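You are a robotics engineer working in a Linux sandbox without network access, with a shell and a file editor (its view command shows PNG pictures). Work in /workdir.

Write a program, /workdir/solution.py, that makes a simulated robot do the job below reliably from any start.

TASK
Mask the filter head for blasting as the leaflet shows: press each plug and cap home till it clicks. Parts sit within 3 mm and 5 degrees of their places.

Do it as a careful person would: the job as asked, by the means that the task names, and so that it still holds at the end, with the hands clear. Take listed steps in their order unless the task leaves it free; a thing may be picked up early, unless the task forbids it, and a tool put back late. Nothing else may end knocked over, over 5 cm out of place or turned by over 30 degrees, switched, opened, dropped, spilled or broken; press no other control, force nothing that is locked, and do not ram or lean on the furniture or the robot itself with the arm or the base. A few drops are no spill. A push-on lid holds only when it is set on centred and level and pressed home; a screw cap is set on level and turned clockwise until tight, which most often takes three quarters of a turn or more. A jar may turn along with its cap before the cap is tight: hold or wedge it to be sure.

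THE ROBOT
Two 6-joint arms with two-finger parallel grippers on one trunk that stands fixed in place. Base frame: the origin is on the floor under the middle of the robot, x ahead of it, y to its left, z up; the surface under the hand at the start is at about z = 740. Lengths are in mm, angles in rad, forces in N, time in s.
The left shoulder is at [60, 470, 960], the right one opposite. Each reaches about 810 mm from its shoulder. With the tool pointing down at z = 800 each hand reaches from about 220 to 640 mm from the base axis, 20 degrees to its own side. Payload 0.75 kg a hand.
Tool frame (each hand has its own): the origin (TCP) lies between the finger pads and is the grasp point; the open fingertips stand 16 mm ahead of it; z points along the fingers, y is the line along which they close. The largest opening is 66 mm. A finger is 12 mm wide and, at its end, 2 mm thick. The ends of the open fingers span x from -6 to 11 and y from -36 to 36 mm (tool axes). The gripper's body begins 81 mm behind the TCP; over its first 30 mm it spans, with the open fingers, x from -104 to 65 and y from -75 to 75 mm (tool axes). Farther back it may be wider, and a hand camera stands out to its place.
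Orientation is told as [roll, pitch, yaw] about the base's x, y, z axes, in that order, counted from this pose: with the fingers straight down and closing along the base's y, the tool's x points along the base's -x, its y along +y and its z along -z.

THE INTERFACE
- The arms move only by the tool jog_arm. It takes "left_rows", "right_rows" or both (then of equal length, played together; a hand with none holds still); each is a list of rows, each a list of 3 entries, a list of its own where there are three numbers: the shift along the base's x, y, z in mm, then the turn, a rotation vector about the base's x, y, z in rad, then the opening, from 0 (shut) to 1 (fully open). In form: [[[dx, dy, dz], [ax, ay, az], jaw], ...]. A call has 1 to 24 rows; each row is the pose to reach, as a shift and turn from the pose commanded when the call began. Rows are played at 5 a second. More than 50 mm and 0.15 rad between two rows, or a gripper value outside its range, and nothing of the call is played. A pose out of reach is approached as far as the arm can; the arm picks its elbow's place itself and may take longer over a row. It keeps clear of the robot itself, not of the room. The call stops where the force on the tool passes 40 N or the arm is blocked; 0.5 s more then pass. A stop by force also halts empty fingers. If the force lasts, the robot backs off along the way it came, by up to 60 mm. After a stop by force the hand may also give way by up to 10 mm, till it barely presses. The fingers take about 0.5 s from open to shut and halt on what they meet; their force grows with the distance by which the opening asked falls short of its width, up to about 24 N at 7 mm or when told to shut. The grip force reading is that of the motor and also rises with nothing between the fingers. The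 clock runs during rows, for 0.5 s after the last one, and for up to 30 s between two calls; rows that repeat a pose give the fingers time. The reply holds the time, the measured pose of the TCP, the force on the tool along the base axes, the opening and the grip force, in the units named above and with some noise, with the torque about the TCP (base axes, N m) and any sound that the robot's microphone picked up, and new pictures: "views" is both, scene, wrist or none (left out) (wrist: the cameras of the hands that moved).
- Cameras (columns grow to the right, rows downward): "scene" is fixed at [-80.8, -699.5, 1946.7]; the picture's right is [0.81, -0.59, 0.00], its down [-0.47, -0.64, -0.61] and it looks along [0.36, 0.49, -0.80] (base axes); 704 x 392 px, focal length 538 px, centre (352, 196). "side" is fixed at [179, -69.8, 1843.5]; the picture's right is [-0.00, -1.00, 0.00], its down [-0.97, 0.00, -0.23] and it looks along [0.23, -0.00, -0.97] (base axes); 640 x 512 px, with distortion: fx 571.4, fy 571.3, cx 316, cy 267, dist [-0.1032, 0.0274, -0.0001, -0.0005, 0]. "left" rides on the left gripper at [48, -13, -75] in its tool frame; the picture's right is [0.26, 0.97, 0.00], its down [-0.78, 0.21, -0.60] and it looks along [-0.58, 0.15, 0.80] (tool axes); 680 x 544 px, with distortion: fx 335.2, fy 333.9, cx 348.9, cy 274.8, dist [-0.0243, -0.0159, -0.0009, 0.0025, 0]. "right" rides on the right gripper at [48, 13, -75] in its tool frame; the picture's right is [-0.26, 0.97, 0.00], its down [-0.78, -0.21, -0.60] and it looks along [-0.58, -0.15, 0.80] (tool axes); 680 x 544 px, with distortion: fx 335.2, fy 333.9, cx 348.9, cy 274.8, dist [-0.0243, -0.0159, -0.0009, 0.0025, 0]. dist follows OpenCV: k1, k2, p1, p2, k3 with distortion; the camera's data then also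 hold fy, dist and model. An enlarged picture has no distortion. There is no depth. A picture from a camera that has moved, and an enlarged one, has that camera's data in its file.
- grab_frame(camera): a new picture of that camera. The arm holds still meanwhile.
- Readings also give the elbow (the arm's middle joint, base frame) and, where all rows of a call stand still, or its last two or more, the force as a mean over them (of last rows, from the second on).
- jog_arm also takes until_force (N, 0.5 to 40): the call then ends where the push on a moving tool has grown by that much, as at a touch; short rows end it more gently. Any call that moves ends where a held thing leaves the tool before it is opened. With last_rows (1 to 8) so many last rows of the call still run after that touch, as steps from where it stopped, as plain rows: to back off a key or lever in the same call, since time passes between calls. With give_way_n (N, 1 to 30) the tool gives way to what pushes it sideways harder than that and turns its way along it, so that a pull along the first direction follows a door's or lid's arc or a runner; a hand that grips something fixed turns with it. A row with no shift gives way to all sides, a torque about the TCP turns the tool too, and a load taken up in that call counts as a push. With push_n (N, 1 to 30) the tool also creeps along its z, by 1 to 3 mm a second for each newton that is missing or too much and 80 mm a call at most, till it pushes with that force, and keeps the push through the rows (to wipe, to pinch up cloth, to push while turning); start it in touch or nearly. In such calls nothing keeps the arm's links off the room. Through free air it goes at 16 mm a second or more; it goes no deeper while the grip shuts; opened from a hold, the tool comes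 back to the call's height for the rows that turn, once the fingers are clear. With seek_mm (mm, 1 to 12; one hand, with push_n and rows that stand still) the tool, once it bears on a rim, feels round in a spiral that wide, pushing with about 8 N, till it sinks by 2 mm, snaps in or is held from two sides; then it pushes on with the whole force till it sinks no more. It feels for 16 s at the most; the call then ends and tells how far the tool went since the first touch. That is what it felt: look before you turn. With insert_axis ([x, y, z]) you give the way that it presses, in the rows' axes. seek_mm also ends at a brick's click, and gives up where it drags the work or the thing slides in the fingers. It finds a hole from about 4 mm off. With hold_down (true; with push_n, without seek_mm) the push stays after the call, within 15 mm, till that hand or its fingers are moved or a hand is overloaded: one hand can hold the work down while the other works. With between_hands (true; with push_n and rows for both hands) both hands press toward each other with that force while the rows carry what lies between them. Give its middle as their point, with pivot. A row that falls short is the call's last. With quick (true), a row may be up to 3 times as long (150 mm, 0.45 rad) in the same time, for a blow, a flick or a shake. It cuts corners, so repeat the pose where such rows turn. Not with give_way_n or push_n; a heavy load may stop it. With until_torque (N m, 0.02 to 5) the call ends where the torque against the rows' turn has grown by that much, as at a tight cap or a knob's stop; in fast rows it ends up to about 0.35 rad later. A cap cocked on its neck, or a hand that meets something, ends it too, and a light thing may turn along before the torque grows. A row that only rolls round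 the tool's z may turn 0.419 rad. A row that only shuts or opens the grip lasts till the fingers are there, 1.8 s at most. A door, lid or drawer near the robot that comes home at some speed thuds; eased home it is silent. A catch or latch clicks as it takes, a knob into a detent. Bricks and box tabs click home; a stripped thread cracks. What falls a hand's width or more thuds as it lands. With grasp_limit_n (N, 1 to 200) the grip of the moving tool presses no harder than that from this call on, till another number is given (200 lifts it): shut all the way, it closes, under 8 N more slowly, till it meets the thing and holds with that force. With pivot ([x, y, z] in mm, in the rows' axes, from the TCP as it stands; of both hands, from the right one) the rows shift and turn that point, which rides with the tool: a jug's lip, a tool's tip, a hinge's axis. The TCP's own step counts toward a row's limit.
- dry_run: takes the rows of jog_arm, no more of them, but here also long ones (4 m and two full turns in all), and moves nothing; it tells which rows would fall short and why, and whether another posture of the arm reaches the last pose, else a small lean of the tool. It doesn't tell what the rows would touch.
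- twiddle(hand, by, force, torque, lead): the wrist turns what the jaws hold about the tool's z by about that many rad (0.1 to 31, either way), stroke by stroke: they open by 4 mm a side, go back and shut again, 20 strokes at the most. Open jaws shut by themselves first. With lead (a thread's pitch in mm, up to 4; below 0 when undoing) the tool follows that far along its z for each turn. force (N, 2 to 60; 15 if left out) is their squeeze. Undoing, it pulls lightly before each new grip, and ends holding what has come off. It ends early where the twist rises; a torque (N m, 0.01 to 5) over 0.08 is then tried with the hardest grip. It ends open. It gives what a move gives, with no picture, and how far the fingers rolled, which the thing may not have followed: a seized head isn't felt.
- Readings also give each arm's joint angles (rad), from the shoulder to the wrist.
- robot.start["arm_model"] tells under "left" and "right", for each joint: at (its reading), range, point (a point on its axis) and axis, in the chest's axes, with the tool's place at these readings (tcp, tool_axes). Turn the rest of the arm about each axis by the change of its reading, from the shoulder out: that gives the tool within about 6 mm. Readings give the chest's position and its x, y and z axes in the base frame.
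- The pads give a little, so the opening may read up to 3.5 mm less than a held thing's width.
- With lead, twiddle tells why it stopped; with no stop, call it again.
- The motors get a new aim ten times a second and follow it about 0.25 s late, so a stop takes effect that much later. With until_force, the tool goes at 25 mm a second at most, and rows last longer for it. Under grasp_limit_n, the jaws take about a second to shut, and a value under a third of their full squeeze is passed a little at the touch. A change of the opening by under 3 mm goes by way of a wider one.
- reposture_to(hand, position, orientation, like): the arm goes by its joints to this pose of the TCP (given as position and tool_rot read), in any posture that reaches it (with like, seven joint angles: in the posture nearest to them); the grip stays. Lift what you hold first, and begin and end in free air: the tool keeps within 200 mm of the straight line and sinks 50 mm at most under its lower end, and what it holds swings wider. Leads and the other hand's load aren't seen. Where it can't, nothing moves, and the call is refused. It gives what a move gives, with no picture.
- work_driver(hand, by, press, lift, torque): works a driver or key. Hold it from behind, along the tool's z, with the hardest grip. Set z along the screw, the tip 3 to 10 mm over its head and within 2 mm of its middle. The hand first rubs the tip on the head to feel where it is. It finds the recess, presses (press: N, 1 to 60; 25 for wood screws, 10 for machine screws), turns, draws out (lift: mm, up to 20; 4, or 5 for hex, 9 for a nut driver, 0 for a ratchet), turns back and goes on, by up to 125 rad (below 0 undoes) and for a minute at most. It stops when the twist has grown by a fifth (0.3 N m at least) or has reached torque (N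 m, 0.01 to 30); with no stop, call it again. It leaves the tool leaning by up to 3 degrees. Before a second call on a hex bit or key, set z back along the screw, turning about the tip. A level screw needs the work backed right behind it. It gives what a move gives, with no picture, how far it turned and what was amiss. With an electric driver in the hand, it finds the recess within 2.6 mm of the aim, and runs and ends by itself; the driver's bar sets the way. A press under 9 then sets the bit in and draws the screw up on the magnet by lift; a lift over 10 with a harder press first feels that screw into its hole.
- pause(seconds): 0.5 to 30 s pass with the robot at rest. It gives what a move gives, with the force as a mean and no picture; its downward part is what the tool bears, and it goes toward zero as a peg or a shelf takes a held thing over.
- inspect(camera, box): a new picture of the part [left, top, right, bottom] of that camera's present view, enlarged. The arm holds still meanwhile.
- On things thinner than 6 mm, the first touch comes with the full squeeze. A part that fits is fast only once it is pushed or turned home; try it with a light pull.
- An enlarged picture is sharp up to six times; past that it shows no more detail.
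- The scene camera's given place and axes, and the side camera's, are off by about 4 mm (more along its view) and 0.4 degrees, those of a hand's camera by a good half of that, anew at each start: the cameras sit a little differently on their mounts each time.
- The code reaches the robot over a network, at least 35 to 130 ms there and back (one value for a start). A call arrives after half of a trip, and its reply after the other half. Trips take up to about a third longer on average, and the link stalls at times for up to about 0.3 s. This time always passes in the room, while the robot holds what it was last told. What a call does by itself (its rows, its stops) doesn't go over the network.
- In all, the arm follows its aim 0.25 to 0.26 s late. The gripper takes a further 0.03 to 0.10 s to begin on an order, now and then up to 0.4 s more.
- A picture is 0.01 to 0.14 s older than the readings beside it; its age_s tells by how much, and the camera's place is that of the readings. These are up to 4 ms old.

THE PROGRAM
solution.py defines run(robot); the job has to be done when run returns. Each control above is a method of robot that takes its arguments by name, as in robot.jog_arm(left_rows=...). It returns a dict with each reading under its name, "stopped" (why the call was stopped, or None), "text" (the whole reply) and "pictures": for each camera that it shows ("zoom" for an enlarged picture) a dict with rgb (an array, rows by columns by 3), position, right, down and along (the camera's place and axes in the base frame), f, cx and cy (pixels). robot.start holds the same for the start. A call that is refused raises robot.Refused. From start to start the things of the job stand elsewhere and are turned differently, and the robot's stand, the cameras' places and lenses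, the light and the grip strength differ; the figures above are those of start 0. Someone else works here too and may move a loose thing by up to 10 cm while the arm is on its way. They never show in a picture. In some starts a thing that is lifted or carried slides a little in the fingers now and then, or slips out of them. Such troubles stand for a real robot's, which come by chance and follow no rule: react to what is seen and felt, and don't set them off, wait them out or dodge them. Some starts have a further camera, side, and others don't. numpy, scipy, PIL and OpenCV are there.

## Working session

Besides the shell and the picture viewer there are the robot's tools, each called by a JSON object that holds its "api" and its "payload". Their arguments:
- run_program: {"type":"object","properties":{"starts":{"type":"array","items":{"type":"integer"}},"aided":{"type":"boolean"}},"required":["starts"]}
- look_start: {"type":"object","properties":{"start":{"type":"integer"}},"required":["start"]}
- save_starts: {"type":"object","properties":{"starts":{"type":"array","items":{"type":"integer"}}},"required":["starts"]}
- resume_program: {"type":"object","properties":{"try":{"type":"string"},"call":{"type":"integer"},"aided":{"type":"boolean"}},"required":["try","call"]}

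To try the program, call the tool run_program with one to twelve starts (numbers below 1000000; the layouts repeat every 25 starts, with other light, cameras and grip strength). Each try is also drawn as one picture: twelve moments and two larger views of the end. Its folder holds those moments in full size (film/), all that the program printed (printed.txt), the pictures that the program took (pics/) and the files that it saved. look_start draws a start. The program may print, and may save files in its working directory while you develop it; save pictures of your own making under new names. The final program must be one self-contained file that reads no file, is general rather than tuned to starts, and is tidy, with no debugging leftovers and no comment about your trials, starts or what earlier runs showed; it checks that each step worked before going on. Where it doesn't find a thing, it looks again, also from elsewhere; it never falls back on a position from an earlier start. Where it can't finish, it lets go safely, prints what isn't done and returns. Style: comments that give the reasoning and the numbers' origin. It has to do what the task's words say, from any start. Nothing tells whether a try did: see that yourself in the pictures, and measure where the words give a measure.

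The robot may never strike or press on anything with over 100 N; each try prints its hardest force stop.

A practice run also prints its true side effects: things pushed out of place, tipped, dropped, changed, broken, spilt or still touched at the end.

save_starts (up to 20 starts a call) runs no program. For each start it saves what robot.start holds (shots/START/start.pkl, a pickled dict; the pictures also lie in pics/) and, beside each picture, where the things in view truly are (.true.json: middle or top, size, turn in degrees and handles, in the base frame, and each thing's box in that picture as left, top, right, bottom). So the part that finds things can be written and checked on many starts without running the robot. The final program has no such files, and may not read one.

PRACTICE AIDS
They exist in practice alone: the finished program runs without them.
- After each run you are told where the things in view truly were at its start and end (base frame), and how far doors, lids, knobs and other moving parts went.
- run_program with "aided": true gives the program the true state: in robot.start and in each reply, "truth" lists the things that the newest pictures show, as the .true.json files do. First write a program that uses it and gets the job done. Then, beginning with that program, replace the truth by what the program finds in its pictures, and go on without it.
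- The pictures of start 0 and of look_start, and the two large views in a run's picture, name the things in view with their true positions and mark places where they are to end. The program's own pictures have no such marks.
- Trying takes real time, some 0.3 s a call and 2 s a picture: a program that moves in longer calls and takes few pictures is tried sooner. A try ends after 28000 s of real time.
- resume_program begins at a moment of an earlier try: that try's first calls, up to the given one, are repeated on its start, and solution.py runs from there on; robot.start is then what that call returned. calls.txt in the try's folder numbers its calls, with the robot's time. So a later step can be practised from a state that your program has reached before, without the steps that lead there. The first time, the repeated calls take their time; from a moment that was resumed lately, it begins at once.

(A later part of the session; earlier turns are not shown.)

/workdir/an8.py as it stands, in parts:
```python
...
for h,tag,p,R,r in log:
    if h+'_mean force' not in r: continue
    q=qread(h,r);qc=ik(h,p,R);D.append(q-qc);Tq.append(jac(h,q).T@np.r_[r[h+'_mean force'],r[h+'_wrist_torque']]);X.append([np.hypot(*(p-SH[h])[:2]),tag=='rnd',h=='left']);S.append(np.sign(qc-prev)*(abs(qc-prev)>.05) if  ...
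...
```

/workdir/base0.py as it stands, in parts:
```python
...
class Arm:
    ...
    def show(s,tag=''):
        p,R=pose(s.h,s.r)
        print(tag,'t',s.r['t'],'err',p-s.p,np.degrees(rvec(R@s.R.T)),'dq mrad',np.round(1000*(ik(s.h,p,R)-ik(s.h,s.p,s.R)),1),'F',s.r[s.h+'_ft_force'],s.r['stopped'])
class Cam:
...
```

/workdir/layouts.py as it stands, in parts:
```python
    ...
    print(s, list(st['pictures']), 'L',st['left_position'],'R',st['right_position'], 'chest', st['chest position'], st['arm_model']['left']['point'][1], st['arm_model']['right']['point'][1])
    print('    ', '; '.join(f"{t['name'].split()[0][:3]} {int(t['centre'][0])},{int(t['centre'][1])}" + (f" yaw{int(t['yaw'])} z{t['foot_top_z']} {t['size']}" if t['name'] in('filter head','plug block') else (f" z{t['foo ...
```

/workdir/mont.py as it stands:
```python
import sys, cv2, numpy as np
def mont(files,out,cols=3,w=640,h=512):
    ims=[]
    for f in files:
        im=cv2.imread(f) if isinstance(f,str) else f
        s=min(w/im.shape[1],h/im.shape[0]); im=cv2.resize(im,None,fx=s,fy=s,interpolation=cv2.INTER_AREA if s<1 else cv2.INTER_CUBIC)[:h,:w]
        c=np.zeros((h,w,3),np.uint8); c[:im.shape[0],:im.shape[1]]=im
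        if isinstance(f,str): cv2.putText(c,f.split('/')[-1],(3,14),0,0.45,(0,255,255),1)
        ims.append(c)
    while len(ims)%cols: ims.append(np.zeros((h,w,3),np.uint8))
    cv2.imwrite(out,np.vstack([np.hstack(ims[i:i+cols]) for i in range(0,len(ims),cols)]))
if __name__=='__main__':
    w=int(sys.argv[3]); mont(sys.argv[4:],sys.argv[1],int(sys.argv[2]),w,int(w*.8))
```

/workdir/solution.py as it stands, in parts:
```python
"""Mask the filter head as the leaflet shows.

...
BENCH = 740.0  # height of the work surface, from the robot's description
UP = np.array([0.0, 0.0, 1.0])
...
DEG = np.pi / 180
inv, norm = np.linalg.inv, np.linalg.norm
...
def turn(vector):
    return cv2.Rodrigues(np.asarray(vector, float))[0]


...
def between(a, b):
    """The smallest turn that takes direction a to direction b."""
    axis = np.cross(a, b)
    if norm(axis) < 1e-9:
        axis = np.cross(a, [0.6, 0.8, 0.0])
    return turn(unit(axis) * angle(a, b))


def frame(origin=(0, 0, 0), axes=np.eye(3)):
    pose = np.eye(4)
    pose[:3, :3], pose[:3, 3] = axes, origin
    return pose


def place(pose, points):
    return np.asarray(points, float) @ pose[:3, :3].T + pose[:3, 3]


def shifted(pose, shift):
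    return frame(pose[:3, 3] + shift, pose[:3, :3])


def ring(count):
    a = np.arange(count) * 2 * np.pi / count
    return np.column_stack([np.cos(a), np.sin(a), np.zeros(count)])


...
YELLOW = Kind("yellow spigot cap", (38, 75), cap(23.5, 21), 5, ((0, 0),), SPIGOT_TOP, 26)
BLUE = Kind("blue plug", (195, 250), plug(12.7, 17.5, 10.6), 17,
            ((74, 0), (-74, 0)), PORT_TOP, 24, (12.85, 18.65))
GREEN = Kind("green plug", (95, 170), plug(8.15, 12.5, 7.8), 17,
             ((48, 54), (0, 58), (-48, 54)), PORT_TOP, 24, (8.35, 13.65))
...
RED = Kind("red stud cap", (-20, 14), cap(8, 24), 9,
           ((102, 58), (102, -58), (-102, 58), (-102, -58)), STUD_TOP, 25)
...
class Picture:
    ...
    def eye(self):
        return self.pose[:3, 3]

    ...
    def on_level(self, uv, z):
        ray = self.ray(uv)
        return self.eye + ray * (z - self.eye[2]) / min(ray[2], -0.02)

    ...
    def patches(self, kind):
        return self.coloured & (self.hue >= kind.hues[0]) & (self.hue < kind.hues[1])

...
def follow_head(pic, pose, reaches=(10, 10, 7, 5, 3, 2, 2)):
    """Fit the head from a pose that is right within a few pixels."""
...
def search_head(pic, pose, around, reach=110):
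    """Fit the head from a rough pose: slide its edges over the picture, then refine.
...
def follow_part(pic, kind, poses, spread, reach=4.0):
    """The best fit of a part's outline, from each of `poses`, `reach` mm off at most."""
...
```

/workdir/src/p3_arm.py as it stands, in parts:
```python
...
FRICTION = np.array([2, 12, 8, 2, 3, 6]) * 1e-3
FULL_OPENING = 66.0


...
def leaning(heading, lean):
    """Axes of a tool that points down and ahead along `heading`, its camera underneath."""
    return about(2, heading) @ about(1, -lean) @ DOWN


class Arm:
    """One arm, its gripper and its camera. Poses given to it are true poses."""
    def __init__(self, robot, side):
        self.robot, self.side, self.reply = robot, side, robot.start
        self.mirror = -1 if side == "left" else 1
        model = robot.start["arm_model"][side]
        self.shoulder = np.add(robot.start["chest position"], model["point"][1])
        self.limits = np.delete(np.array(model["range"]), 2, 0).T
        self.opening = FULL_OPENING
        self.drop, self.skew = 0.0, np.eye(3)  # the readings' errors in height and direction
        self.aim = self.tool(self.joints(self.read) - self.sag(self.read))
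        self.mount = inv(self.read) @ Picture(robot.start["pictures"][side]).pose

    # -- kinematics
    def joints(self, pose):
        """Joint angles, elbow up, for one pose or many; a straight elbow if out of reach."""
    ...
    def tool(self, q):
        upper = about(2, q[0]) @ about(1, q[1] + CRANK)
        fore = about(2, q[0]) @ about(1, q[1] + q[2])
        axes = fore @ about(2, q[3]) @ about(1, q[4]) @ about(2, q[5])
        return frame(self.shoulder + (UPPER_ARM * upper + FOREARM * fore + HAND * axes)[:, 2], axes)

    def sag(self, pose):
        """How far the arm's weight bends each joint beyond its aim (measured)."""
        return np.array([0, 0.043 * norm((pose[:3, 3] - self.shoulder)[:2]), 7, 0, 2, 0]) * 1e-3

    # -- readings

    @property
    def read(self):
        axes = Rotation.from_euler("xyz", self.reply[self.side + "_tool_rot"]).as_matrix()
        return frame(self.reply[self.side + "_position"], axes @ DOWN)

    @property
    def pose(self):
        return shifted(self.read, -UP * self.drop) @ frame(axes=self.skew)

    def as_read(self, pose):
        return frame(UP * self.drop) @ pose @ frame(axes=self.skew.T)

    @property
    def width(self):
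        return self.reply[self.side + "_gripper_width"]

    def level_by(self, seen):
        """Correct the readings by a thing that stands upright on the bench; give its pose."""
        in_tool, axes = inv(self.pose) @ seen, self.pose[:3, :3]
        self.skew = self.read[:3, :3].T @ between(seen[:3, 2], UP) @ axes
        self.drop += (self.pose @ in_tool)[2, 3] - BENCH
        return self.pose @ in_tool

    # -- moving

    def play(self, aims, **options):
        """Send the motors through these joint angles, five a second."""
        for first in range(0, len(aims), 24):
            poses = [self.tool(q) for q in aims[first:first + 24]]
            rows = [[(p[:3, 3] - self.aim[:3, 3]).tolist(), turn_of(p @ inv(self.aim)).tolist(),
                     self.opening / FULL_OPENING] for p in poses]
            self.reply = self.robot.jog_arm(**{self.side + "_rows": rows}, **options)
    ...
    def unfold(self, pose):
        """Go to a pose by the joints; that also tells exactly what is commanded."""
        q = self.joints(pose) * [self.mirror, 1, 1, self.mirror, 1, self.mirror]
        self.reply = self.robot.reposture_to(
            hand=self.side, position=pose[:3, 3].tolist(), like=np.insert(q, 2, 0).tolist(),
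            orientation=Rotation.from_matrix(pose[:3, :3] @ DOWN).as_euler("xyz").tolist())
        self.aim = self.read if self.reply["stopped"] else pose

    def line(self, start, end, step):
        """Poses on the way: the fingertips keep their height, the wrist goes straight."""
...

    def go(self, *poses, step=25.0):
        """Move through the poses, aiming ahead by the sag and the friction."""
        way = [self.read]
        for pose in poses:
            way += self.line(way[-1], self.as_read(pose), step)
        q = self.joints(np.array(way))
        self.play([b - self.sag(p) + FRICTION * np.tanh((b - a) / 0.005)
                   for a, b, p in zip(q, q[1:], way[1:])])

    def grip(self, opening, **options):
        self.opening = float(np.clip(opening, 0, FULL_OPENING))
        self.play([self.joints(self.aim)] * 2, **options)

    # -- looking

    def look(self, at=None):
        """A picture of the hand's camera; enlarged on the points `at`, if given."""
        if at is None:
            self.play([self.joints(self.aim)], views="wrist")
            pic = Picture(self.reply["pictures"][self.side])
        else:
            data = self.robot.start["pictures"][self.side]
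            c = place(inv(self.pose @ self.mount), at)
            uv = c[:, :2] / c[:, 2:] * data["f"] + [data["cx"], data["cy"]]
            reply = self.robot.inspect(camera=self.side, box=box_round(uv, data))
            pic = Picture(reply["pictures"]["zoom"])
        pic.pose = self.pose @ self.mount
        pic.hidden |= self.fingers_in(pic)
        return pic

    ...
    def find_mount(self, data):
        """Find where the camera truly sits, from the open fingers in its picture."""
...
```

```bash
cd /workdir && python3 - <<'E'
import re
s=open('src/p3_arm.py').read()
s=s.replace('''FULL_OPENING = 66.0
''','''# Coming from this far back, every joint is dragged the same way each time.
RUN_UP = np.array([20, -30, 25, 30, 30, 40]) * 1e-3
FULL_OPENING = 66.0
''')
s=s.replace('''        self.drop, self.skew = 0.0, np.eye(3)  # the readings' errors in height and direction
''','''        # How far each joint truly stands from its reading, and how unsure that is.
        self.offsets, self.doubt = np.zeros(6), np.diag(np.array([1, 1, 1.3, 2.5, 2.5, 2.5]) * DEG) ** 2
''')
a=s.index('    @property\n    def pose(self):');b=s.index('    @property\n    def width')
s=s[:a]+'''    @property
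    def angles(self):
        return self.joints(self.read) + self.offsets

    @property
    def pose(self):
        return self.tool(self.angles)

'''+s[b:]
a=s.index('    def level_by');b=s.index('    # -- moving')
s=s[:a]+'''    def level_by(self, seen, noise):
        """Correct the joints' offsets by a thing that stands on the bench (a Kalman step).

        `noise` (mm, rad) is how well its height and tilt are seen. Gives its corrected pose.
        """
        in_tool, q = inv(self.pose) @ seen, self.angles

        def error(angles):
            pose = self.tool(angles) @ in_tool
            return np.array([pose[2, 3] - BENCH, pose[0, 2], pose[1, 2]])

        slopes = np.column_stack([(error(q + d) - error(q)) / 1e-4 for d in 1e-4 * np.eye(6)])
        self.doubt += np.eye(6) * (0.1 * DEG) ** 2  # they change a little with the posture
        gain = self.doubt @ slopes.T @ inv(slopes @ self.doubt @ slopes.T
                                           + np.diag([noise[0], noise[1], noise[1]]) ** 2)
        self.offsets = self.offsets - gain @ error(q)
        self.doubt -= gain @ slopes @ self.doubt
        return self.pose @ in_tool

'''+s[b:]
a=s.index('    def go(self');b=s.index('    def grip(')
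s=s[:a]+'''    def go(self, *poses, step=25.0):
        """Move through the poses, aiming ahead by the sag and the friction."""
        way = [self.pose]
        for pose in poses:
            way += self.line(way[-1], pose, step)
        q = self.joints(np.array(way)) - self.offsets
        self.play([b - self.sag(p) + FRICTION * np.tanh((b - a) / 0.005)
                   for a, b, p in zip(q, q[1:], way[1:])])

    def settle(self, pose, tolerance, tries=5):
        """Come to rest on a pose: repeat one run-up, and aim off by what it missed."""
        goal = self.joints(pose)
        if norm(pose[:3, 3] - self.settled_at) > 30:
            self.lead = -self.sag(pose) - FRICTION * np.sign(RUN_UP)
        self.settled_at = pose[:3, 3]
        for gain in [1.0] + [0.7] * (tries - 1):
            aim = goal - self.offsets + self.lead
            self.play([aim + RUN_UP * share for share in (1, 1, 0.66, 0.33, 0, 0)])
            miss = (self.pose - pose)[:3, 3]
            if max(norm(miss[:2]), abs(miss[2]) / 2) < tolerance:
                return
            self.lead = self.lead + gain * (goal - self.angles)

    def glide(self, shifts, **options):
        """Shift the aim by these amounts, so that sag and friction stay as they are."""
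        lead = self.joints(self.aim) - self.angles
        self.play([self.joints(shifted(self.pose, shift)) + lead for shift in shifts], **options)

'''+s[b:]
s=s.replace('''        self.aim = self.tool(self.joints(self.read) - self.sag(self.read))
''','''        self.aim = self.tool(self.joints(self.read) - self.sag(self.read))
        self.lead, self.settled_at = np.zeros(6), np.zeros(3)
''')
open('src/p3_arm.py','w').write(s)
E
cat > exp_ins.py <<'E'


import pickle
np.set_printoptions(precision=1,suppress=True,linewidth=200)
LOG=open('log.txt','w')
def log(*a): print(*a,file=LOG,flush=True)
def truth_head(robot):
    t=[t for t in robot.start['truth'] if t['name']=='filter head'][0]
    return frame([*t['centre'][:2],740],turn(UP*t['yaw']*DEG))
def tr(a,kind,near):
    T=[t for t in a.reply.get('truth',[]) if t['name'].split()[0]==kind.name.split()[0]]
    if not T: return None
    t=min(T,key=lambda t:norm(np.array(t['centre'])-near));return t['centre'],t['tilt'],t['foot_top_z']
PAD=np.array([3.5,0,12.])
def grasp(foot,kind,R):
    low=min((R@np.array([x,0,16.]))[2] for x in(-1.5,8.5))
    p=foot-R@PAD;p[2]=foot[2]+kind.grip_z-low
    return frame(p,R)
def box(pose,kind,m=14):
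    return place(pose,np.vstack([ring(8)*(kind.radius+m)+UP*z for z in(-m/2,kind.height+m/2)]))
def st(a): return 'pos',a.pose[:3,3],'F',np.array(a.reply.get(a.side+'_mean force',a.reply[a.side+'_ft_force'])),'w',a.width
def one(a,kind,xy,H,seat,lean):
    foot=np.array([*xy,740.]);d=foot-a.shoulder;R=leaning(np.arctan2(d[1],d[0]),lean*DEG)
    a.opening=min(66,kind.grip_width+30)
    g=grasp(foot,kind,R);a.go(shifted(g,UP*110),shifted(g,UP*50))
    pic=a.look();m=pic.patches(kind);n,lab,stt,cen=cv2.connectedComponentsWithStats(m.astype(np.uint8))
    c=min([pic.on_level(cen[i],740+kind.height/2) for i in range(1,n) if stt[i,4]>100],key=lambda p:norm(p-foot))
    f=follow_part(pic,kind,[frame([*c[:2],740])],(15,.06),6);P=a.level_by(f.pose,(2,1.5*DEG))
    log(kind.name,'see',f.share,P[:3,3],P[:2,2]/DEG,'off',a.offsets/DEG)
    g=grasp(P[:3,3],kind,R);up=kind.height-kind.grip_z+6
    a.settle(shifted(g,UP*up),1.2);pic=a.look(box(P,kind))
    f=follow_part(pic,kind,[P],(15,.06),4);P=a.level_by(f.pose,(1,1*DEG));g=grasp(P[:3,3],kind,R)
    log(' see2',f.share,P[:3,3],P[:2,2]/DEG,'off',a.offsets/DEG,'togo',(g-a.pose)[:3,3])
    a.settle(shifted(g,UP*up),1.)
    dz=g[2,3]-a.pose[2,3];a.glide([UP*dz*s for s in(.25,.5,.75,1,1)]);log(' at',(g-a.pose)[:3,3]);a.look()
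    a.grip(0,grasp_limit_n=200);log(' grip',*st(a));a.look();log(tr(a,kind,foot))
    held=inv(a.pose)@P;held[1,3]=0
    a.go(shifted(a.pose,UP*70));a.look();log(' lifted',*st(a),tr(a,kind,a.pose[:3,3]))
    pic=a.look(box(a.pose@held,kind));f=follow_part(pic,kind,[a.pose@held],(5,.2),4);h2=inv(a.pose)@f.pose
    log(' held',f.share,held[:3,3],h2[:3,3],held[:3,2]/DEG,h2[:3,2]/DEG);held=h2
    S=place(H,[*seat,kind.entry_z]);d=S-a.shoulder;R=leaning(np.arctan2(d[1],d[0]),lean*DEG)
    def over(H,z):
        R2=between(R@held[:3,2],H[:3,2])@R
        return frame(place(H,[*seat,z])-R2@held[:3,3],R2)
    a.go(over(H,85),over(H,kind.entry_z+25));pic=a.look();f=search_head(pic,H,S);H=a.level_by(f.pose,(1,.3*DEG))
    log(' head',f.share,f.hits,H[:3,3],H[:2,2]/DEG,'off',a.offsets/DEG)
    for k in range(4):
        a.settle(over(H,kind.entry_z+7),.6);pic=a.look();f=follow_head(pic,H);H=a.level_by(f.pose,(1,.3*DEG))
        fp=follow_part(pic,kind,[a.pose@held],(2,.05),2)
        rel=inv(H)@a.pose@held;rel2=inv(f.pose)@fp.pose;e=rel[:3,3]-[*seat,kind.entry_z]
        log(' align %.2f %d'%(f.share,f.hits),H[:3,3],'err',e,rel[:2,2]/DEG,'direct %.2f'%fp.share,rel2[:3,3]-[*seat,kind.entry_z],tr(a,kind,S))
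        if norm(e[:2])<.7:break
    dz=-e[2];a.glide([UP*dz*s for s in(.5,1,1)])
    for k in range(22):
        rel=inv(H)@a.pose@held
        log('  dn',rel[:3,3]-[*seat,0],rel[:2,2]/DEG,*st(a)[2:],'cmd-read %.1f'%(a.aim-a.read)[2,3],[(k,v) for k,v in a.reply.items() if 'sound' in k or 'hear' in k])
        if 'click' in a.reply['text']: log(a.reply['text'][-400:],list(a.reply));break
        try:a.glide([UP*-2,UP*-4,UP*-4])
        except Stopped as e: log('stopped',e);break
    a.look();log(' pressed',tr(a,kind,S))
    a.opening=min(66,kind.grip_width+16);a.play([a.joints(a.read)-a.sag(a.read)]*3)
    a.go(shifted(a.pose,UP*30));pic=a.look();f=follow_head(pic,H);fp=follow_part(pic,kind,[f.pose@frame([*seat,kind.home_z])],(4,.1),4);rel=inv(f.pose)@fp.pose
    log(' after',tr(a,kind,S),'%.2f %.2f'%(f.share,fp.share),rel[:3,3]-[*seat,0],rel[:2,2]/DEG)
    a.go(shifted(a.pose,UP*60))
def run(robot):
    L,R=arms=[Arm(robot,s) for s in('left','right')];H=truth_head(robot)
    park={a:frame([300,a.shoulder[1],1000],leaning(0,10*DEG)) for a in arms}
    for a in arms: a.find_mount(robot.start['pictures'][a.side]); a.unfold(park[a])
    for a,kind,xy,i in[(R,YELLOW,(586,-255),0),(R,RED,(470,-519),0),(L,BLUE,(548,365),0),(L,GREEN,(377,285),0)]:
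        try: one(a,kind,xy,H,kind.seats[i],30)
        except Exception as e:
            import traceback;log(traceback.format_exc())
        a.go(shifted(a.pose,UP*40),park[a])
E
cat src/p[123]*.py exp_ins.py > solution.py
```

```text
(no output)
```

{"api": "run_program", "payload": {"starts": [0], "aided": true}}

```text
start 0: the program ran to its end; ended at 265 s after 188 calls; force stops 4, the hardest at 40 N; side effects: none; picture: runs/012_start0/film.png
truly, at the start (base frame, mm): filter head middle [455.0, -17.0, 761.0], turned 171.0 degrees; yellow spigot cap middle [586.0, -255.0, 750.0], turned 173.0 degrees; blue masking plug middle [548.0, 365.0, 756.0], turned 63.0 degrees; blue masking plug middle [360.0, 178.0, 756.0], turned -175.0 degrees; green masking plug middle [377.0, 285.0, 756.0], turned -27.0 degrees; green masking plug middle [637.0, 336.0, 756.0], turned -76.0 degrees; green masking plug middle [673.0, 257.0, 756.0], turned 12.0 degrees; orange masking plug middle [619.0, -91.0, 756.0], turned -23.0 degrees; orange masking plug middle [670.0, 116.0, 756.0], turned 106.0 degrees; red stud cap middle [517.0, -142.0, 752.0], turned 88.0 degrees; red stud cap middle [470.0, -519.0, 752.0], turned 52.0 degrees; red stud cap middle [555.0, -418.0, 752.0], turned -112.0 degrees; red stud cap middle [417.0, -260.0, 752.0], turned -158.0 degrees; plug block middle [536.0, 232.0, 749.0], turned -90.0 degrees
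truly, at the end (base frame, mm): filter head middle [468.0, -21.0, 761.0], turned 173.0 degrees; yellow spigot cap middle [470.0, -19.0, 784.0], turned -162.0 degrees; blue masking plug middle [395.0, -12.0, 781.0], turned 22.0 degrees; blue masking plug middle [360.0, 178.0, 756.0], turned -175.0 degrees; green masking plug middle [417.0, -72.0, 786.0], turned -57.0 degrees; green masking plug middle [637.0, 336.0, 756.0], turned -76.0 degrees; green masking plug middle [673.0, 257.0, 756.0], turned 12.0 degrees; orange masking plug middle [619.0, -91.0, 756.0], turned -23.0 degrees; orange masking plug middle [670.0, 116.0, 756.0], turned 106.0 degrees; red stud cap middle [517.0, -142.0, 752.0], turned 88.0 degrees; red stud cap middle [360.0, -66.0, 777.0], turned 114.0 degrees; red stud cap middle [555.0, -418.0, 752.0], turned -112.0 degrees; red stud cap middle [417.0, -260.0, 752.0], turned -158.0 degrees; plug block middle [536.0, 232.0, 749.0], turned -90.0 degrees
```

```bash
cd /workdir && cat $(ls -d runs/* | tail -1)/log.txt | cut -c1-700
```

```text
yellow spigot cap see 0.78118370011536 [ 584.1 -252.   739.9] [-0.3  0.2] off [-0.  -0.2 -0.1  0.6  0.4  0.4]
 see2 0.9236162971047794 [ 585.5 -251.1  740. ] [0.2 0.1] off [-0.  -0.1 -0.1  0.7 -0.1  0.4] togo [  1.    0.8 -22.2]
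 at [ 0.4 -0.6 -0.9]
 grip pos [ 584.5 -251.4  764.7] F [-5.6 -2.   2.8] w 46.0
([587.0, -255.0, 751.0], 0, [741.0, 762.0])
 lifted pos [ 583.3 -252.6  832.9] F [-0.6 -0.  -4.7] w 46.0 ([586.0, -256.0, 820.0], 0, [809.0, 830.0])
 held 0.9080006526066706 [11.   0.  21.8] [ 9.5 -0.2 22.2] [-29.2  -0.  -49.3] [-29.2   0.2 -49.3]
 head 0.4114463197673025 402.3945007324219 [454.4 -12.3 740.1] [0. 0.] off [-0.  -0.  -0.1  0.7 -0.5  0.4]
 align 0.42 368 [454.3 -12.2 740. ] err [-0.3 -0.1  6.9] [ 0.4 -0.2] direct 0.88 [-0.4 -0.3  6.7] ([455.0, -17.0, 798.0], 0, [788.0, 809.0])
  dn [-0.8 -0.8 43. ] [ 0.4 -0.2] F [-5.  -6.4  2.2] w 46.0 cmd-read 11.1 []
  dn [-1.2 -1.  39.5] [ 0.5 -0.1] F [-4.5 -4.5  2.3] w 46.0 cmd-read 10.6 []
  dn [-1.4 -1.7 38.7] [0.6 0.1] F [-6.2 -6.2  5.9] w 46.2 cmd-read 7.3 []
  dn [-1.8 -2.8 37.4] [0.8 0.3] F [-6.9 -7.1  8.2] w 46.2 cmd-read 4.6 []
  dn [-2.3 -3.8 35.3] [1.  0.5] F [-7.  -8.3  9.2] w 45.8 cmd-read 2.7 []
  dn [-2.3 -3.7 32. ] [0.9 0.4] F [-7.  -6.6  9.6] w 45.8 cmd-read 2.0 []
  dn [-2.5 -4.  31.7] [1.  0.5] F [ -8.7 -10.   14. ] w 45.8 cmd-read -1.7 []
  dn [-3.  -5.  31.6] [1.2 0.9] F [-11.7 -14.3  18.2] w 45.8 cmd-read -5.6 []
  dn [-4.3 -6.6 31.3] [1.5 1.3] F [-12.2 -14.   21.1] w 45.8 cmd-read -9.3 []
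  dn [-5.1 -8.5 27.1] [1.7 1.7] F [ -8.8 -10.8  17.8] w 45.8 cmd-read -9.0 []
  dn [ -6.  -10.   22.7] [1.8 1.9] F [-8.2 -8.3 15. ] w 45.7 cmd-read -8.6 []
  dn [ -6.3 -10.9  21.6] [1.9 2.1] F [-8.8 -9.1 17. ] w 44.7 cmd-read -11.5 []
  dn [ -6.6 -11.6  21.5] [1.9 2.4] F [ -8.8 -10.1  20.7] w 44.7 cmd-read -15.4 []
  dn [ -7.4 -12.5  21.4] [2.  2.6] F [ -9.6 -11.4  24.1] w 44.3 cmd-read -19.3 []
  dn [ -7.8 -13.3  21.5] [2.2 2.8] F [-11.7 -15.7  26. ] w 44.3 cmd-read -23.3 []
  dn [ -8.7 -15.1  21.6] [2.4 3.4] F [-15.1 -16.6  28.9] w 44.3 cmd-read -27.4 []
stopped stopped in row 3 (right hand): the force on the tool passed its limit at 40 N (the readings are from after the stop); the commanded pose is now the measured one
 pressed ([462.0, -9.0, 783.0], 17, [763.0, 803.0])
 after ([462.0, -9.0, 783.0], 17, [763.0, 803.0]) 0.23 0.63 [-2.5 -4.2 29.4] [ -8.1 -14.5]
red stud cap see 0.8985764352898848 [ 475.8 -516.9  737.7] [ 1.1 -0.2] off [-0.   0.1 -0.4  0.7 -0.3  0.3]
 see2 0.8979991859113666 [ 474.6 -516.3  740.3] [ 0.2 -0.1] off [-0.   0.1 -0.4  0.7 -0.3  0.3] togo [ -1.2   1.5 -17.3]
 at [  2.5   1.2 -13.9]
 grip pos [ 470.4 -517.2  781.9] F [-4.5  0.8  3.4] w 14.5
([470.0, -521.0, 752.0], 1, [740.0, 765.0])
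 lifted pos [ 476.6 -508.9  883.8] F [-0.6  0.3 -5.2] w 14.5 ([478.0, -512.0, 855.0], 2, [842.0, 867.0])
 held 0.8965874713400136 [16.8  0.  38.2] [15.5 -0.5 38. ] [-28.2  -0.3 -49.9] [-28.1   0.7 -50. ]
 head 0.8295509132179054 767.3345947265625 [459.6  -6.9 740.1] [-0. -0.] off [-0.   0.1 -0.3  0.6 -0.3  0.4]
 align 0.83 514 [459.   -6.7 740. ] err [-0.8 -0.5  7.2] [ 0.3 -0.1] direct 0.87 [-1.2 -0.8  6.7] ([350.0, -53.0, 802.0], 0, [790.0, 814.0])
 align 0.83 492 [459.2  -6.8 740.1] err [0.3 0.3 7.5] [-0.1 -0.1] direct 0.87 [-0.1 -0.   7. ] ([349.0, -53.0, 803.0], 0, [791.0, 815.0])
  dn [-0.7 -1.4 44.4] [-0.   0.1] F [-3.5 -2.2  2.2] w 14.5 cmd-read -23.4 []
  dn [-1.  -2.4 41.4] [0.1 0.2] F [-2.4 -2.1  3.8] w 14.5 cmd-read -24.3 []
  dn [-1.6 -2.8 39.1] [0.1 0.3] F [-0.5 -1.4  3.1] w 14.5 cmd-read -25.9 []
  dn [-1.5 -3.7 35.3] [0.3 0.5] F [-1.3  0.   3. ] w 14.5 cmd-read -26.1 []
  dn [-1.6 -4.9 33.4] [0.4 0.8] F [-0.2  1.3  4.5] w 14.5 cmd-read -28.0 []
  dn [-2.2 -6.2 31.5] [0.4 1.1] F [-0.2  0.4  6.4] w 14.5 cmd-read -30.0 []
  dn [-2.7 -6.8 30.6] [0.5 1.3] F [-2.4 -2.5  9.2] w 14.5 cmd-read -33.1 []
  dn [-2.9 -7.4 30. ] [0.7 1.6] F [-2.4 -3.9 12.9] w 14.5 cmd-read -36.3 []
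  dn [-3.1 -8.  28.5] [0.8 1.7] F [-5.  -6.6 17.9] w 14.5 cmd-read -38.7 []
  dn [-3.5 -8.  27.4] [0.9 1.9] F [-5.7 -6.7 19.7] w 14.6 cmd-read -41.5 []
  dn [-3.5 -8.7 26.2] [1.  2.3] F [ -8.7 -10.2  22.9] w 14.7 cmd-read -44.2 []
  dn [-3.  -9.3 18.7] [1.1 2.3] F [-4.2 -4.8 16.3] w 15.0 cmd-read -40.7 []
  dn [ -3.4 -10.1  17.4] [1.1 2.5] F [-4.2 -6.  19.7] w 15.0 cmd-read -43.2 [('heard', 'snap')]
  dn [ -3.7 -11.3  13.6] [0.9 2.9] F [-3.6 -4.3 17.1] w 15.1 cmd-read -43.3 []
  dn [ -3.8 -12.3  11. ] [1.  3.2] F [-2.2 -2.1 17.5] w 14.7 cmd-read -44.6 []
  dn [ -4.2 -13.3   8.6] [1.  3.5] F [-3.1 -1.2 17.3] w 14.6 cmd-read -46.1 []
  dn [ -4.8 -13.9   5.9] [1.2 3.7] F [-1.5 -0.8 17.7] w 14.4 cmd-read -47.4 []
  dn [ -4.8 -14.6   2.7] [1.2 3.9] F [-0.2 -0.3 17.9] w 14.3 cmd-read -48.1 []
  dn [ -5.6 -15.5   0.7] [1.5 4.1] F [-0.9  0.5 18.4] w 13.7 cmd-read -49.9 []
  dn [ -5.7 -15.9   0.6] [1.6 4.3] F [-4.4 -5.5 24.3] w 13.6 cmd-read -53.8 []
  dn [ -5.8 -16.2   0.5] [1.6 4.5] F [ -6.8 -10.3  31. ] w 13.5 cmd-read -57.6 []
  dn [ -5.7 -16.4   0.7] [1.6 4.7] F [ -8.7 -14.   35.1] w 13.5 cmd-read -61.6 []
stopped stopped in row 3 (right hand): the force on the tool passed its limit at 40 N (the readings are from after the stop); the commanded pose is now the measured one
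 pressed ([351.0, -50.0, 777.0], 0, [765.0, 789.0])
 after ([351.0, -50.0, 777.0], 0, [765.0, 789.0]) 0.79 0.84 [-0.7 -1.1 23.9] [0.4 0.5]
blue plug see 0.8866866690213563 [553.2 371.8 740. ] [0.1 0.8] off [-0.  -0.1 -0.1  1.7 -0.1  1.2]
 see2 0.8146976764385517 [552.2 373.3 740.1] [-0.2  0.3] off [ 0.  -0.2 -0.1  2.1  0.3  1.5] togo [  0.4   1.2 -19.9]
 at [-0.2  1.4 -0.7]
 grip pos [549.6 372.6 775.7] F [-5.   1.4  2.7] w 20.5
([548.0, 364.0, 756.0], 1, [740.0, 772.0])
 lifted pos [548.6 372.1 846.6] F [ 0.2 -0.9 -4.8] w 20.5 ([548.0, 364.0, 827.0], 1, [810.0, 843.0])
 held 0.8778667044132313 [15.9  0.  32. ] [15.4  0.1 31.9] [-28.5   0.1 -49.7] [-28.1   0.7 -49.9]
 head 0.6609248783539445 418.3654479980469 [468.   -4.  740.6] [0.1 0. ] off [ 0.  -0.1  0.1  2.3 -0.   1.5]
 align 0.66 385 [468.1  -3.7 740.2] err [-0.6  0.3  6.8] [0. 0.] direct 0.76 [-0.3  0.1  6.9] ([388.0, 2.0, 798.0], 1, [782.0, 815.0])
  dn [-1.4  1.7 37.5] [ 0.2 -0.3] F [-2.1  3.5  3. ] w 20.5 cmd-read 9.0 []
  dn [-1.2  2.1 33.4] [ 0.1 -0.3] F [-3.2  2.9  2.7] w 20.5 cmd-read 9.0 []
  dn [-1.5  2.3 33.2] [ 0.2 -0.4] F [-3.5  6.9  9.8] w 20.5 cmd-read 5.2 []
  dn [-2.3  2.6 33.3] [ 0.3 -0.6] F [-7.1 12.7 13.5] w 20.5 cmd-read 1.1 []
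  dn [-3.3  4.1 33. ] [ 0.5 -1. ] F [-8.9 12.  16.7] w 20.5 cmd-read -2.6 []
  dn [-4.6  5.6 33.1] [ 1.  -1.2] F [-8.9 12.6 19.2] w 20.5 cmd-read -6.7 []
  dn [-5.1  5.7 25.5] [ 0.9 -1.2] F [-4.6  7.2 12.5] w 20.6 cmd-read -3.1 []
  dn [-5.3  6.5 25.2] [ 1.1 -1.4] F [-5.4  8.8 17.5] w 20.3 cmd-read -6.8 []
  dn [-6.1  7.3 23.5] [ 1.2 -1.5] F [-6.9  9.8 19.5] w 20.5 cmd-read -9.1 []
  dn [-6.8  8.4 22.4] [ 1.4 -1.8] F [-10.3  14.2  21.3] w 20.5 cmd-read -12.0 [('heard', 'snap')]
  dn [-7.4  9.3 22.3] [ 1.5 -2.1] F [-11.4  15.9  25. ] w 20.5 cmd-read -15.9 []
  dn [-8.9 11.1 22.4] [ 2.  -2.5] F [-10.3  15.4  26.7] w 20.5 cmd-read -19.9 []
  dn [-9.8 12.3 22.6] [ 2.2 -2.8] F [-12.7  17.   30.3] w 20.5 cmd-read -24.1 []
  dn [-11.2  14.1  22.5] [ 2.5 -3.2] F [-12.5  17.1  32.2] w 20.5 cmd-read -28.0 []
stopped stopped in row 2 (left hand): the force on the tool passed its limit at 40 N (the readings are from after the stop); the commanded pose is now the measured one
 pressed ([395.0, -11.0, 781.0], 0, [765.0, 797.0])
 after ([395.0, -11.0, 781.0], 0, [765.0, 797.0]) 0.14 0.11 [-2.9  1.6 25.3] [-0.8 -2.7]
green plug see 0.8470954895019531 [385.1 289.3 737.4] [-1.   0.1] off [ 0.   0.2 -0.4  2.4  0.2  1.4]
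 see2 0.8526238685797068 [385.2 288.9 739.7] [-0.5  0.3] off [ 0.   0.1 -0.4  2.4  0.2  1.4] togo [  0.4   0.3 -19.5]
 at [-2.3 -1.9 -1.2]
 grip pos [384.5 290.8 776. ] F [-1.   0.4  2.8] w 14.4
([378.0, 287.0, 756.0], 0, [740.0, 772.0])
 lifted pos [386.2 290.  858.8] F [ 0.8  0.6 -5.4] w 14.4 ([382.0, 285.0, 839.0], 2, [823.0, 855.0])
 held 0.8532082557678222 [16.7  0.  32.3] [16.9  0.2 30.9] [-28.    0.6 -50. ] [-27.3   0.8 -50.4]
 head 0.5147350250728546 518.8529052734375 [476.8 -15.7 740.5] [ 0.1 -0. ] off [ 0.   0.3 -0.7  2.5  0.2  1.3]
 align 0.45 301 [476.6 -15.4 740. ] err [-0.   0.7  7.9] [-0.3  0.1] direct 0.83 [-0.1  0.7  7.9] ([413.0, -69.0, 799.0], 1, [782.0, 815.0])
  dn [-1.2  2.3 38.7] [-0.1 -0.3] F [-1.7  3.3  2.7] w 14.4 cmd-read -3.3 []
  dn [-1.2  2.3 35. ] [-0.1 -0.3] F [-1.2  3.1  1.7] w 14.4 cmd-read -3.6 []
  dn [-1.5  2.4 34.8] [-0.1 -0.3] F [-2.8  6.1  5.9] w 14.4 cmd-read -7.4 []
  dn [-2.9  3.7 34.7] [ 0.3 -0.8] F [-0.7  2.3  7.4] w 14.3 cmd-read -11.3 []
  dn [-4.3  4.9 34.1] [ 0.5 -1.1] F [-2.8  4.8  8.8] w 14.5 cmd-read -14.7 []
  dn [-4.   4.2 26.5] [ 0.3 -1. ] F [-1.7  2.6  7.4] w 14.5 cmd-read -11.2 []
  dn [-4.2  4.5 26.3] [ 0.5 -1.1] F [-2.   4.  11.6] w 14.5 cmd-read -14.9 []
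  dn [-4.5  4.8 26.1] [ 0.5 -1.2] F [-4.4  5.6 12.9] w 14.5 cmd-read -18.7 []
  dn [-6.2  6.8 26.2] [ 0.9 -1.7] F [-5.5  8.2 15.3] w 14.6 cmd-read -22.8 []
  dn [-7.7  8.9 26.1] [ 1.4 -2.3] F [-4.7  7.3 14.9] w 14.6 cmd-read -26.6 []
  dn [-9.4 10.8 25.4] [ 1.8 -2.8] F [-3.5  4.7 16.4] w 14.6 cmd-read -29.9 []
  dn [-10.8  12.5  24.5] [ 2.1 -3.1] F [-2.3  4.1 16.1] w 14.5 cmd-read -33.0 []
  dn [-12.2  13.8  23.3] [ 2.4 -3.4] F [-0.9  2.3 16.7] w 14.5 cmd-read -35.7 []
  dn [-13.3  15.   22.2] [ 2.7 -3.8] F [-0.3  2.1 16.9] w 14.5 cmd-read -38.6 []
  dn [-12.6  15.1  18.2] [ 2.6 -3.8] F [-1.5  2.1 17.5] w 12.1 cmd-read -38.6 []
  dn [-13.   15.1  18.1] [ 2.6 -3.7] F [-4.8  8.  22. ] w 12.1 cmd-read -42.4 []
  dn [-15.   16.8  16.6] [ 3.1 -4.4] F [ 1.8 -1.5 19.5] w 11.4 cmd-read -44.9 []
  dn [-15.2  17.1  16.4] [ 3.2 -4.5] F [-2.8  4.4 23.7] w 11.4 cmd-read -48.7 []
  dn [-15.6  17.6  16.5] [ 3.4 -4.7] F [-4.5  7.9 27.7] w 11.4 cmd-read -52.7 []
  dn [-15.7  17.9  16.4] [ 3.5 -4.8] F [-8.1 14.1 30.4] w 11.4 cmd-read -56.6 []
  dn [-16.3  18.5  16.3] [ 3.6 -4.9] F [-7.8 12.3 32.7] w 11.4 cmd-read -60.4 []
  dn [-17.1  19.7  16. ] [ 3.9 -5.2] F [-10.4  16.   34.3] w 11.4 cmd-read -64.0 []
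stopped stopped in row 2 (left hand): the force on the tool passed its limit at 40 N (the readings are from after the stop); the commanded pose is now the measured one
 pressed ([420.0, -78.0, 787.0], 51, [767.0, 807.0])
 after ([417.0, -72.0, 786.0], 22, [766.0, 806.0]) 0.52 0.30 [-0.6  1.5 25.6] [-7.   4.1]
```

```bash
cd /workdir
cat runs/012_start0/calls.txt | sed -n 35,60p | tr '\n' ';'; ls runs/012_start0/pics | grep png | tr '\n' ' '
```

```text
35 47.8 s jog_arm;36 49.0 s jog_arm;37 50.1 s jog_arm;38 51.3 s jog_arm;39 52.5 s jog_arm;40 53.2 s jog_arm;41 54.4 s jog_arm;42 55.3 s jog_arm;43 56.0 s jog_arm;44 57.3 s jog_arm;45 62.4 s jog_arm;46 65.4 s jog_arm;47 66.3 s jog_arm;48 68.3 s jog_arm;49 70.0 s jog_arm;50 71.8 s jog_arm;51 71.8 s inspect;52 73.6 s jog_arm;53 75.3 s jog_arm;54 76.4 s jog_arm;55 77.1 s jog_arm;56 78.7 s jog_arm;57 79.4 s jog_arm;58 82.9 s jog_arm;59 83.6 s jog_arm;60 83.7 s inspect;000_left.png 000_right.png 000_scene.png 000_side.png 005_right.png 008_zoom.png 015_right.png 017_right.png 019_right.png 020_zoom.png 023_right.png 026_right.png 048_right.png 052_right.png 057_right.png 062_zoom.png 067_right.png 070_right.png 072_right.png 073_zoom.png 076_right.png 082_right.png 084_right.png 112_right.png 116_right.png 121_left.png 125_zoom.png 128_left.png 130_left.png 132_left.png 134_zoom.png 136_left.png 142_left.png 160_left.png 163_left.png 168_left.png 171_zoom.png 175_left.png 177_left.png 182_left.png 183_zoom.png 185_left.png 189_left.png 215_left.png 218_left.png 
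```

```bash
cd /workdir && P=runs/012_start0/pics; python3 mont.py v/m1.png 4 420 $P/015_right.png $P/026_right.png $P/048_right.png $P/052_right.png $P/084_right.png $P/116_right.png $P/142_left.png $P/163_left.png $P/177_left.png $P/189_left.png $P/215_left.png $P/218_left.png
```

```text
(no output)
```

View /workdir/v/m1.png

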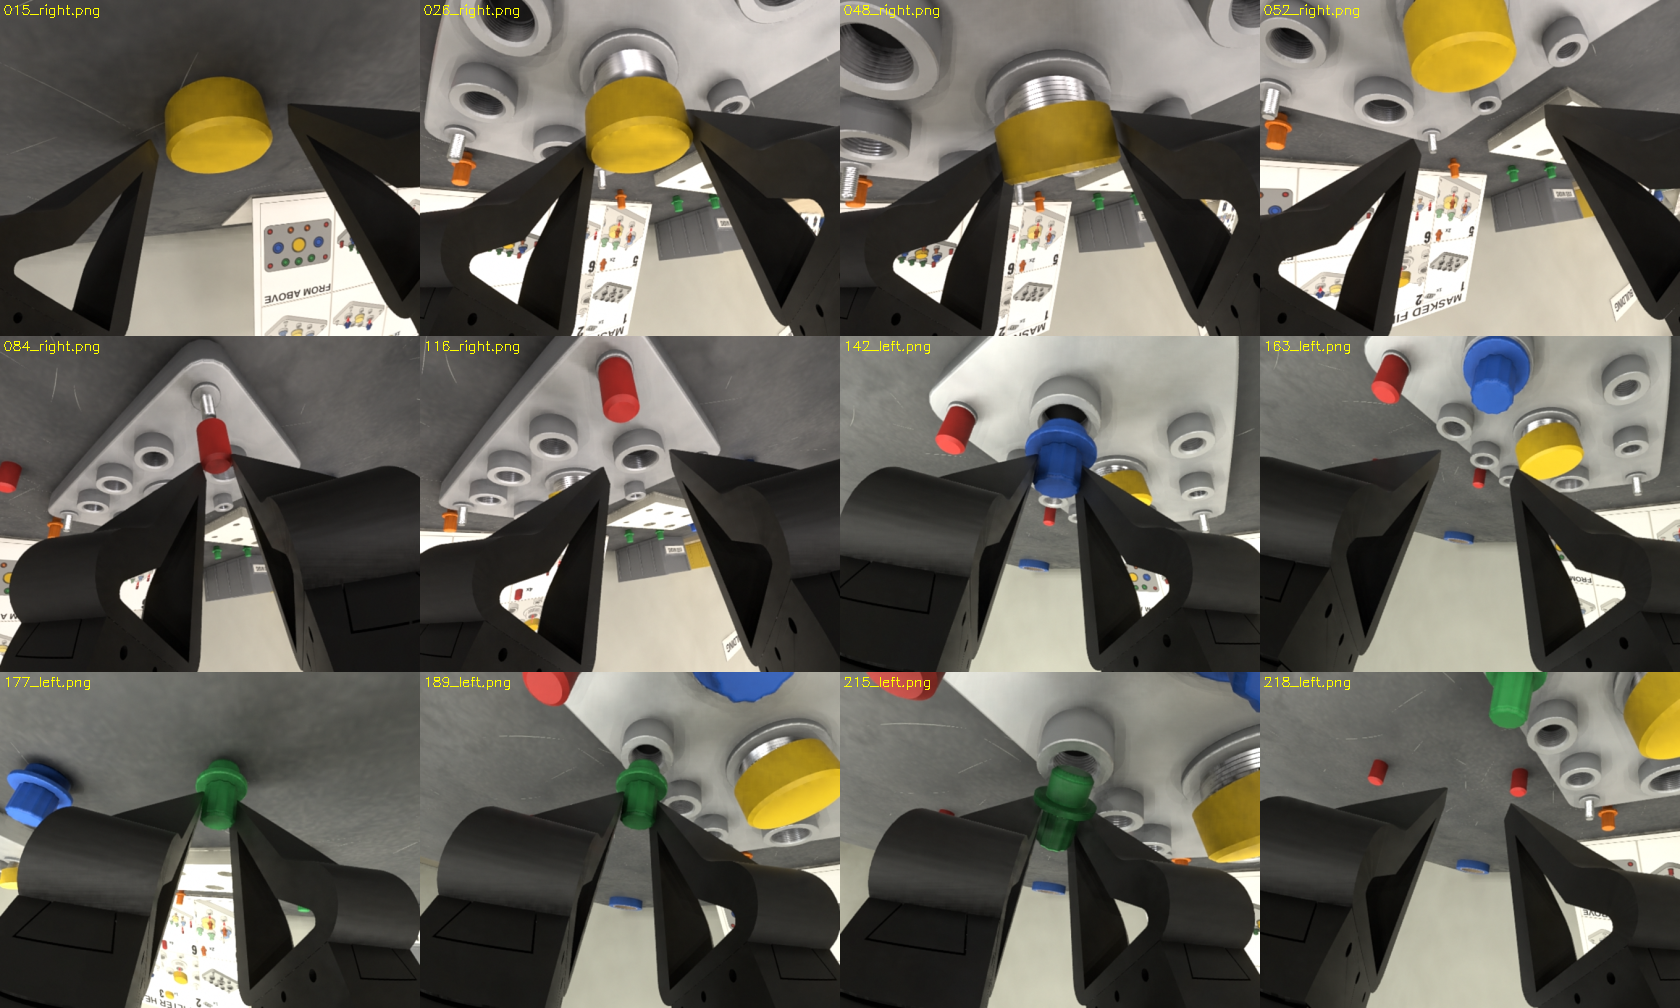

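```bash
cd /workdir && cat > dev_log.py <<'E'


import pickle,traceback
np.set_printoptions(precision=1,suppress=True,linewidth=200)
LOG=open('log.txt','w');REC=[];TAG=['']
def log(*a): print(*a,file=LOG,flush=True)
_play=Arm.play
def play(self,aims,**o):
    try: _play(self,aims,**o)
    finally:
        r=self.reply;s=self.side
        REC.append(dict(side=s,tag=TAG[0],t=r['t'],aim=self.joints(self.aim),q=self.joints(self.read),F=r.get(s+'_mean force',r[s+'_ft_force']),T=r[s+'_wrist_torque'],w=self.width,sh=self.shoulder,heard=r.get('heard'),stop=r['stopped'],off=self.offsets.copy()))
Arm.play=play
def dump(): pickle.dump(REC,open('rec.pkl','wb'))
E
cat > exp_k.py <<'E'
def run(robot):
    L,a=arms=[Arm(robot,s) for s in('left','right')]
    rng=np.random.default_rng(1)
    for a in arms:
        a.unfold(frame([300,a.shoulder[1],1000],leaning(0,10*DEG)))
        for r,lean in((300,10),(450,25),(600,35)):
            p=frame([60+r,a.shoulder[1],900],leaning(0,lean*DEG));TAG[0]='go';a.go(p);q=a.joints(a.aim)
            TAG[0]='rand%d'%r
            for k in range(14): a.play([q+rng.uniform(-1,1,6)*.025]*3)
            TAG[0]='runup%d'%r
            a.play([q+RUN_UP*s for s in(1,1,.66,.33,0,0)])
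            for k in range(3): a.play([q]*5)
            TAG[0]='down%d'%r
            for k in range(5): a.glide([-2*UP,-4*UP,-4*UP])
    dump()
E
cat src/p[123]*.py dev_log.py exp_k.py > solution.py
```

```text
(no output)
```

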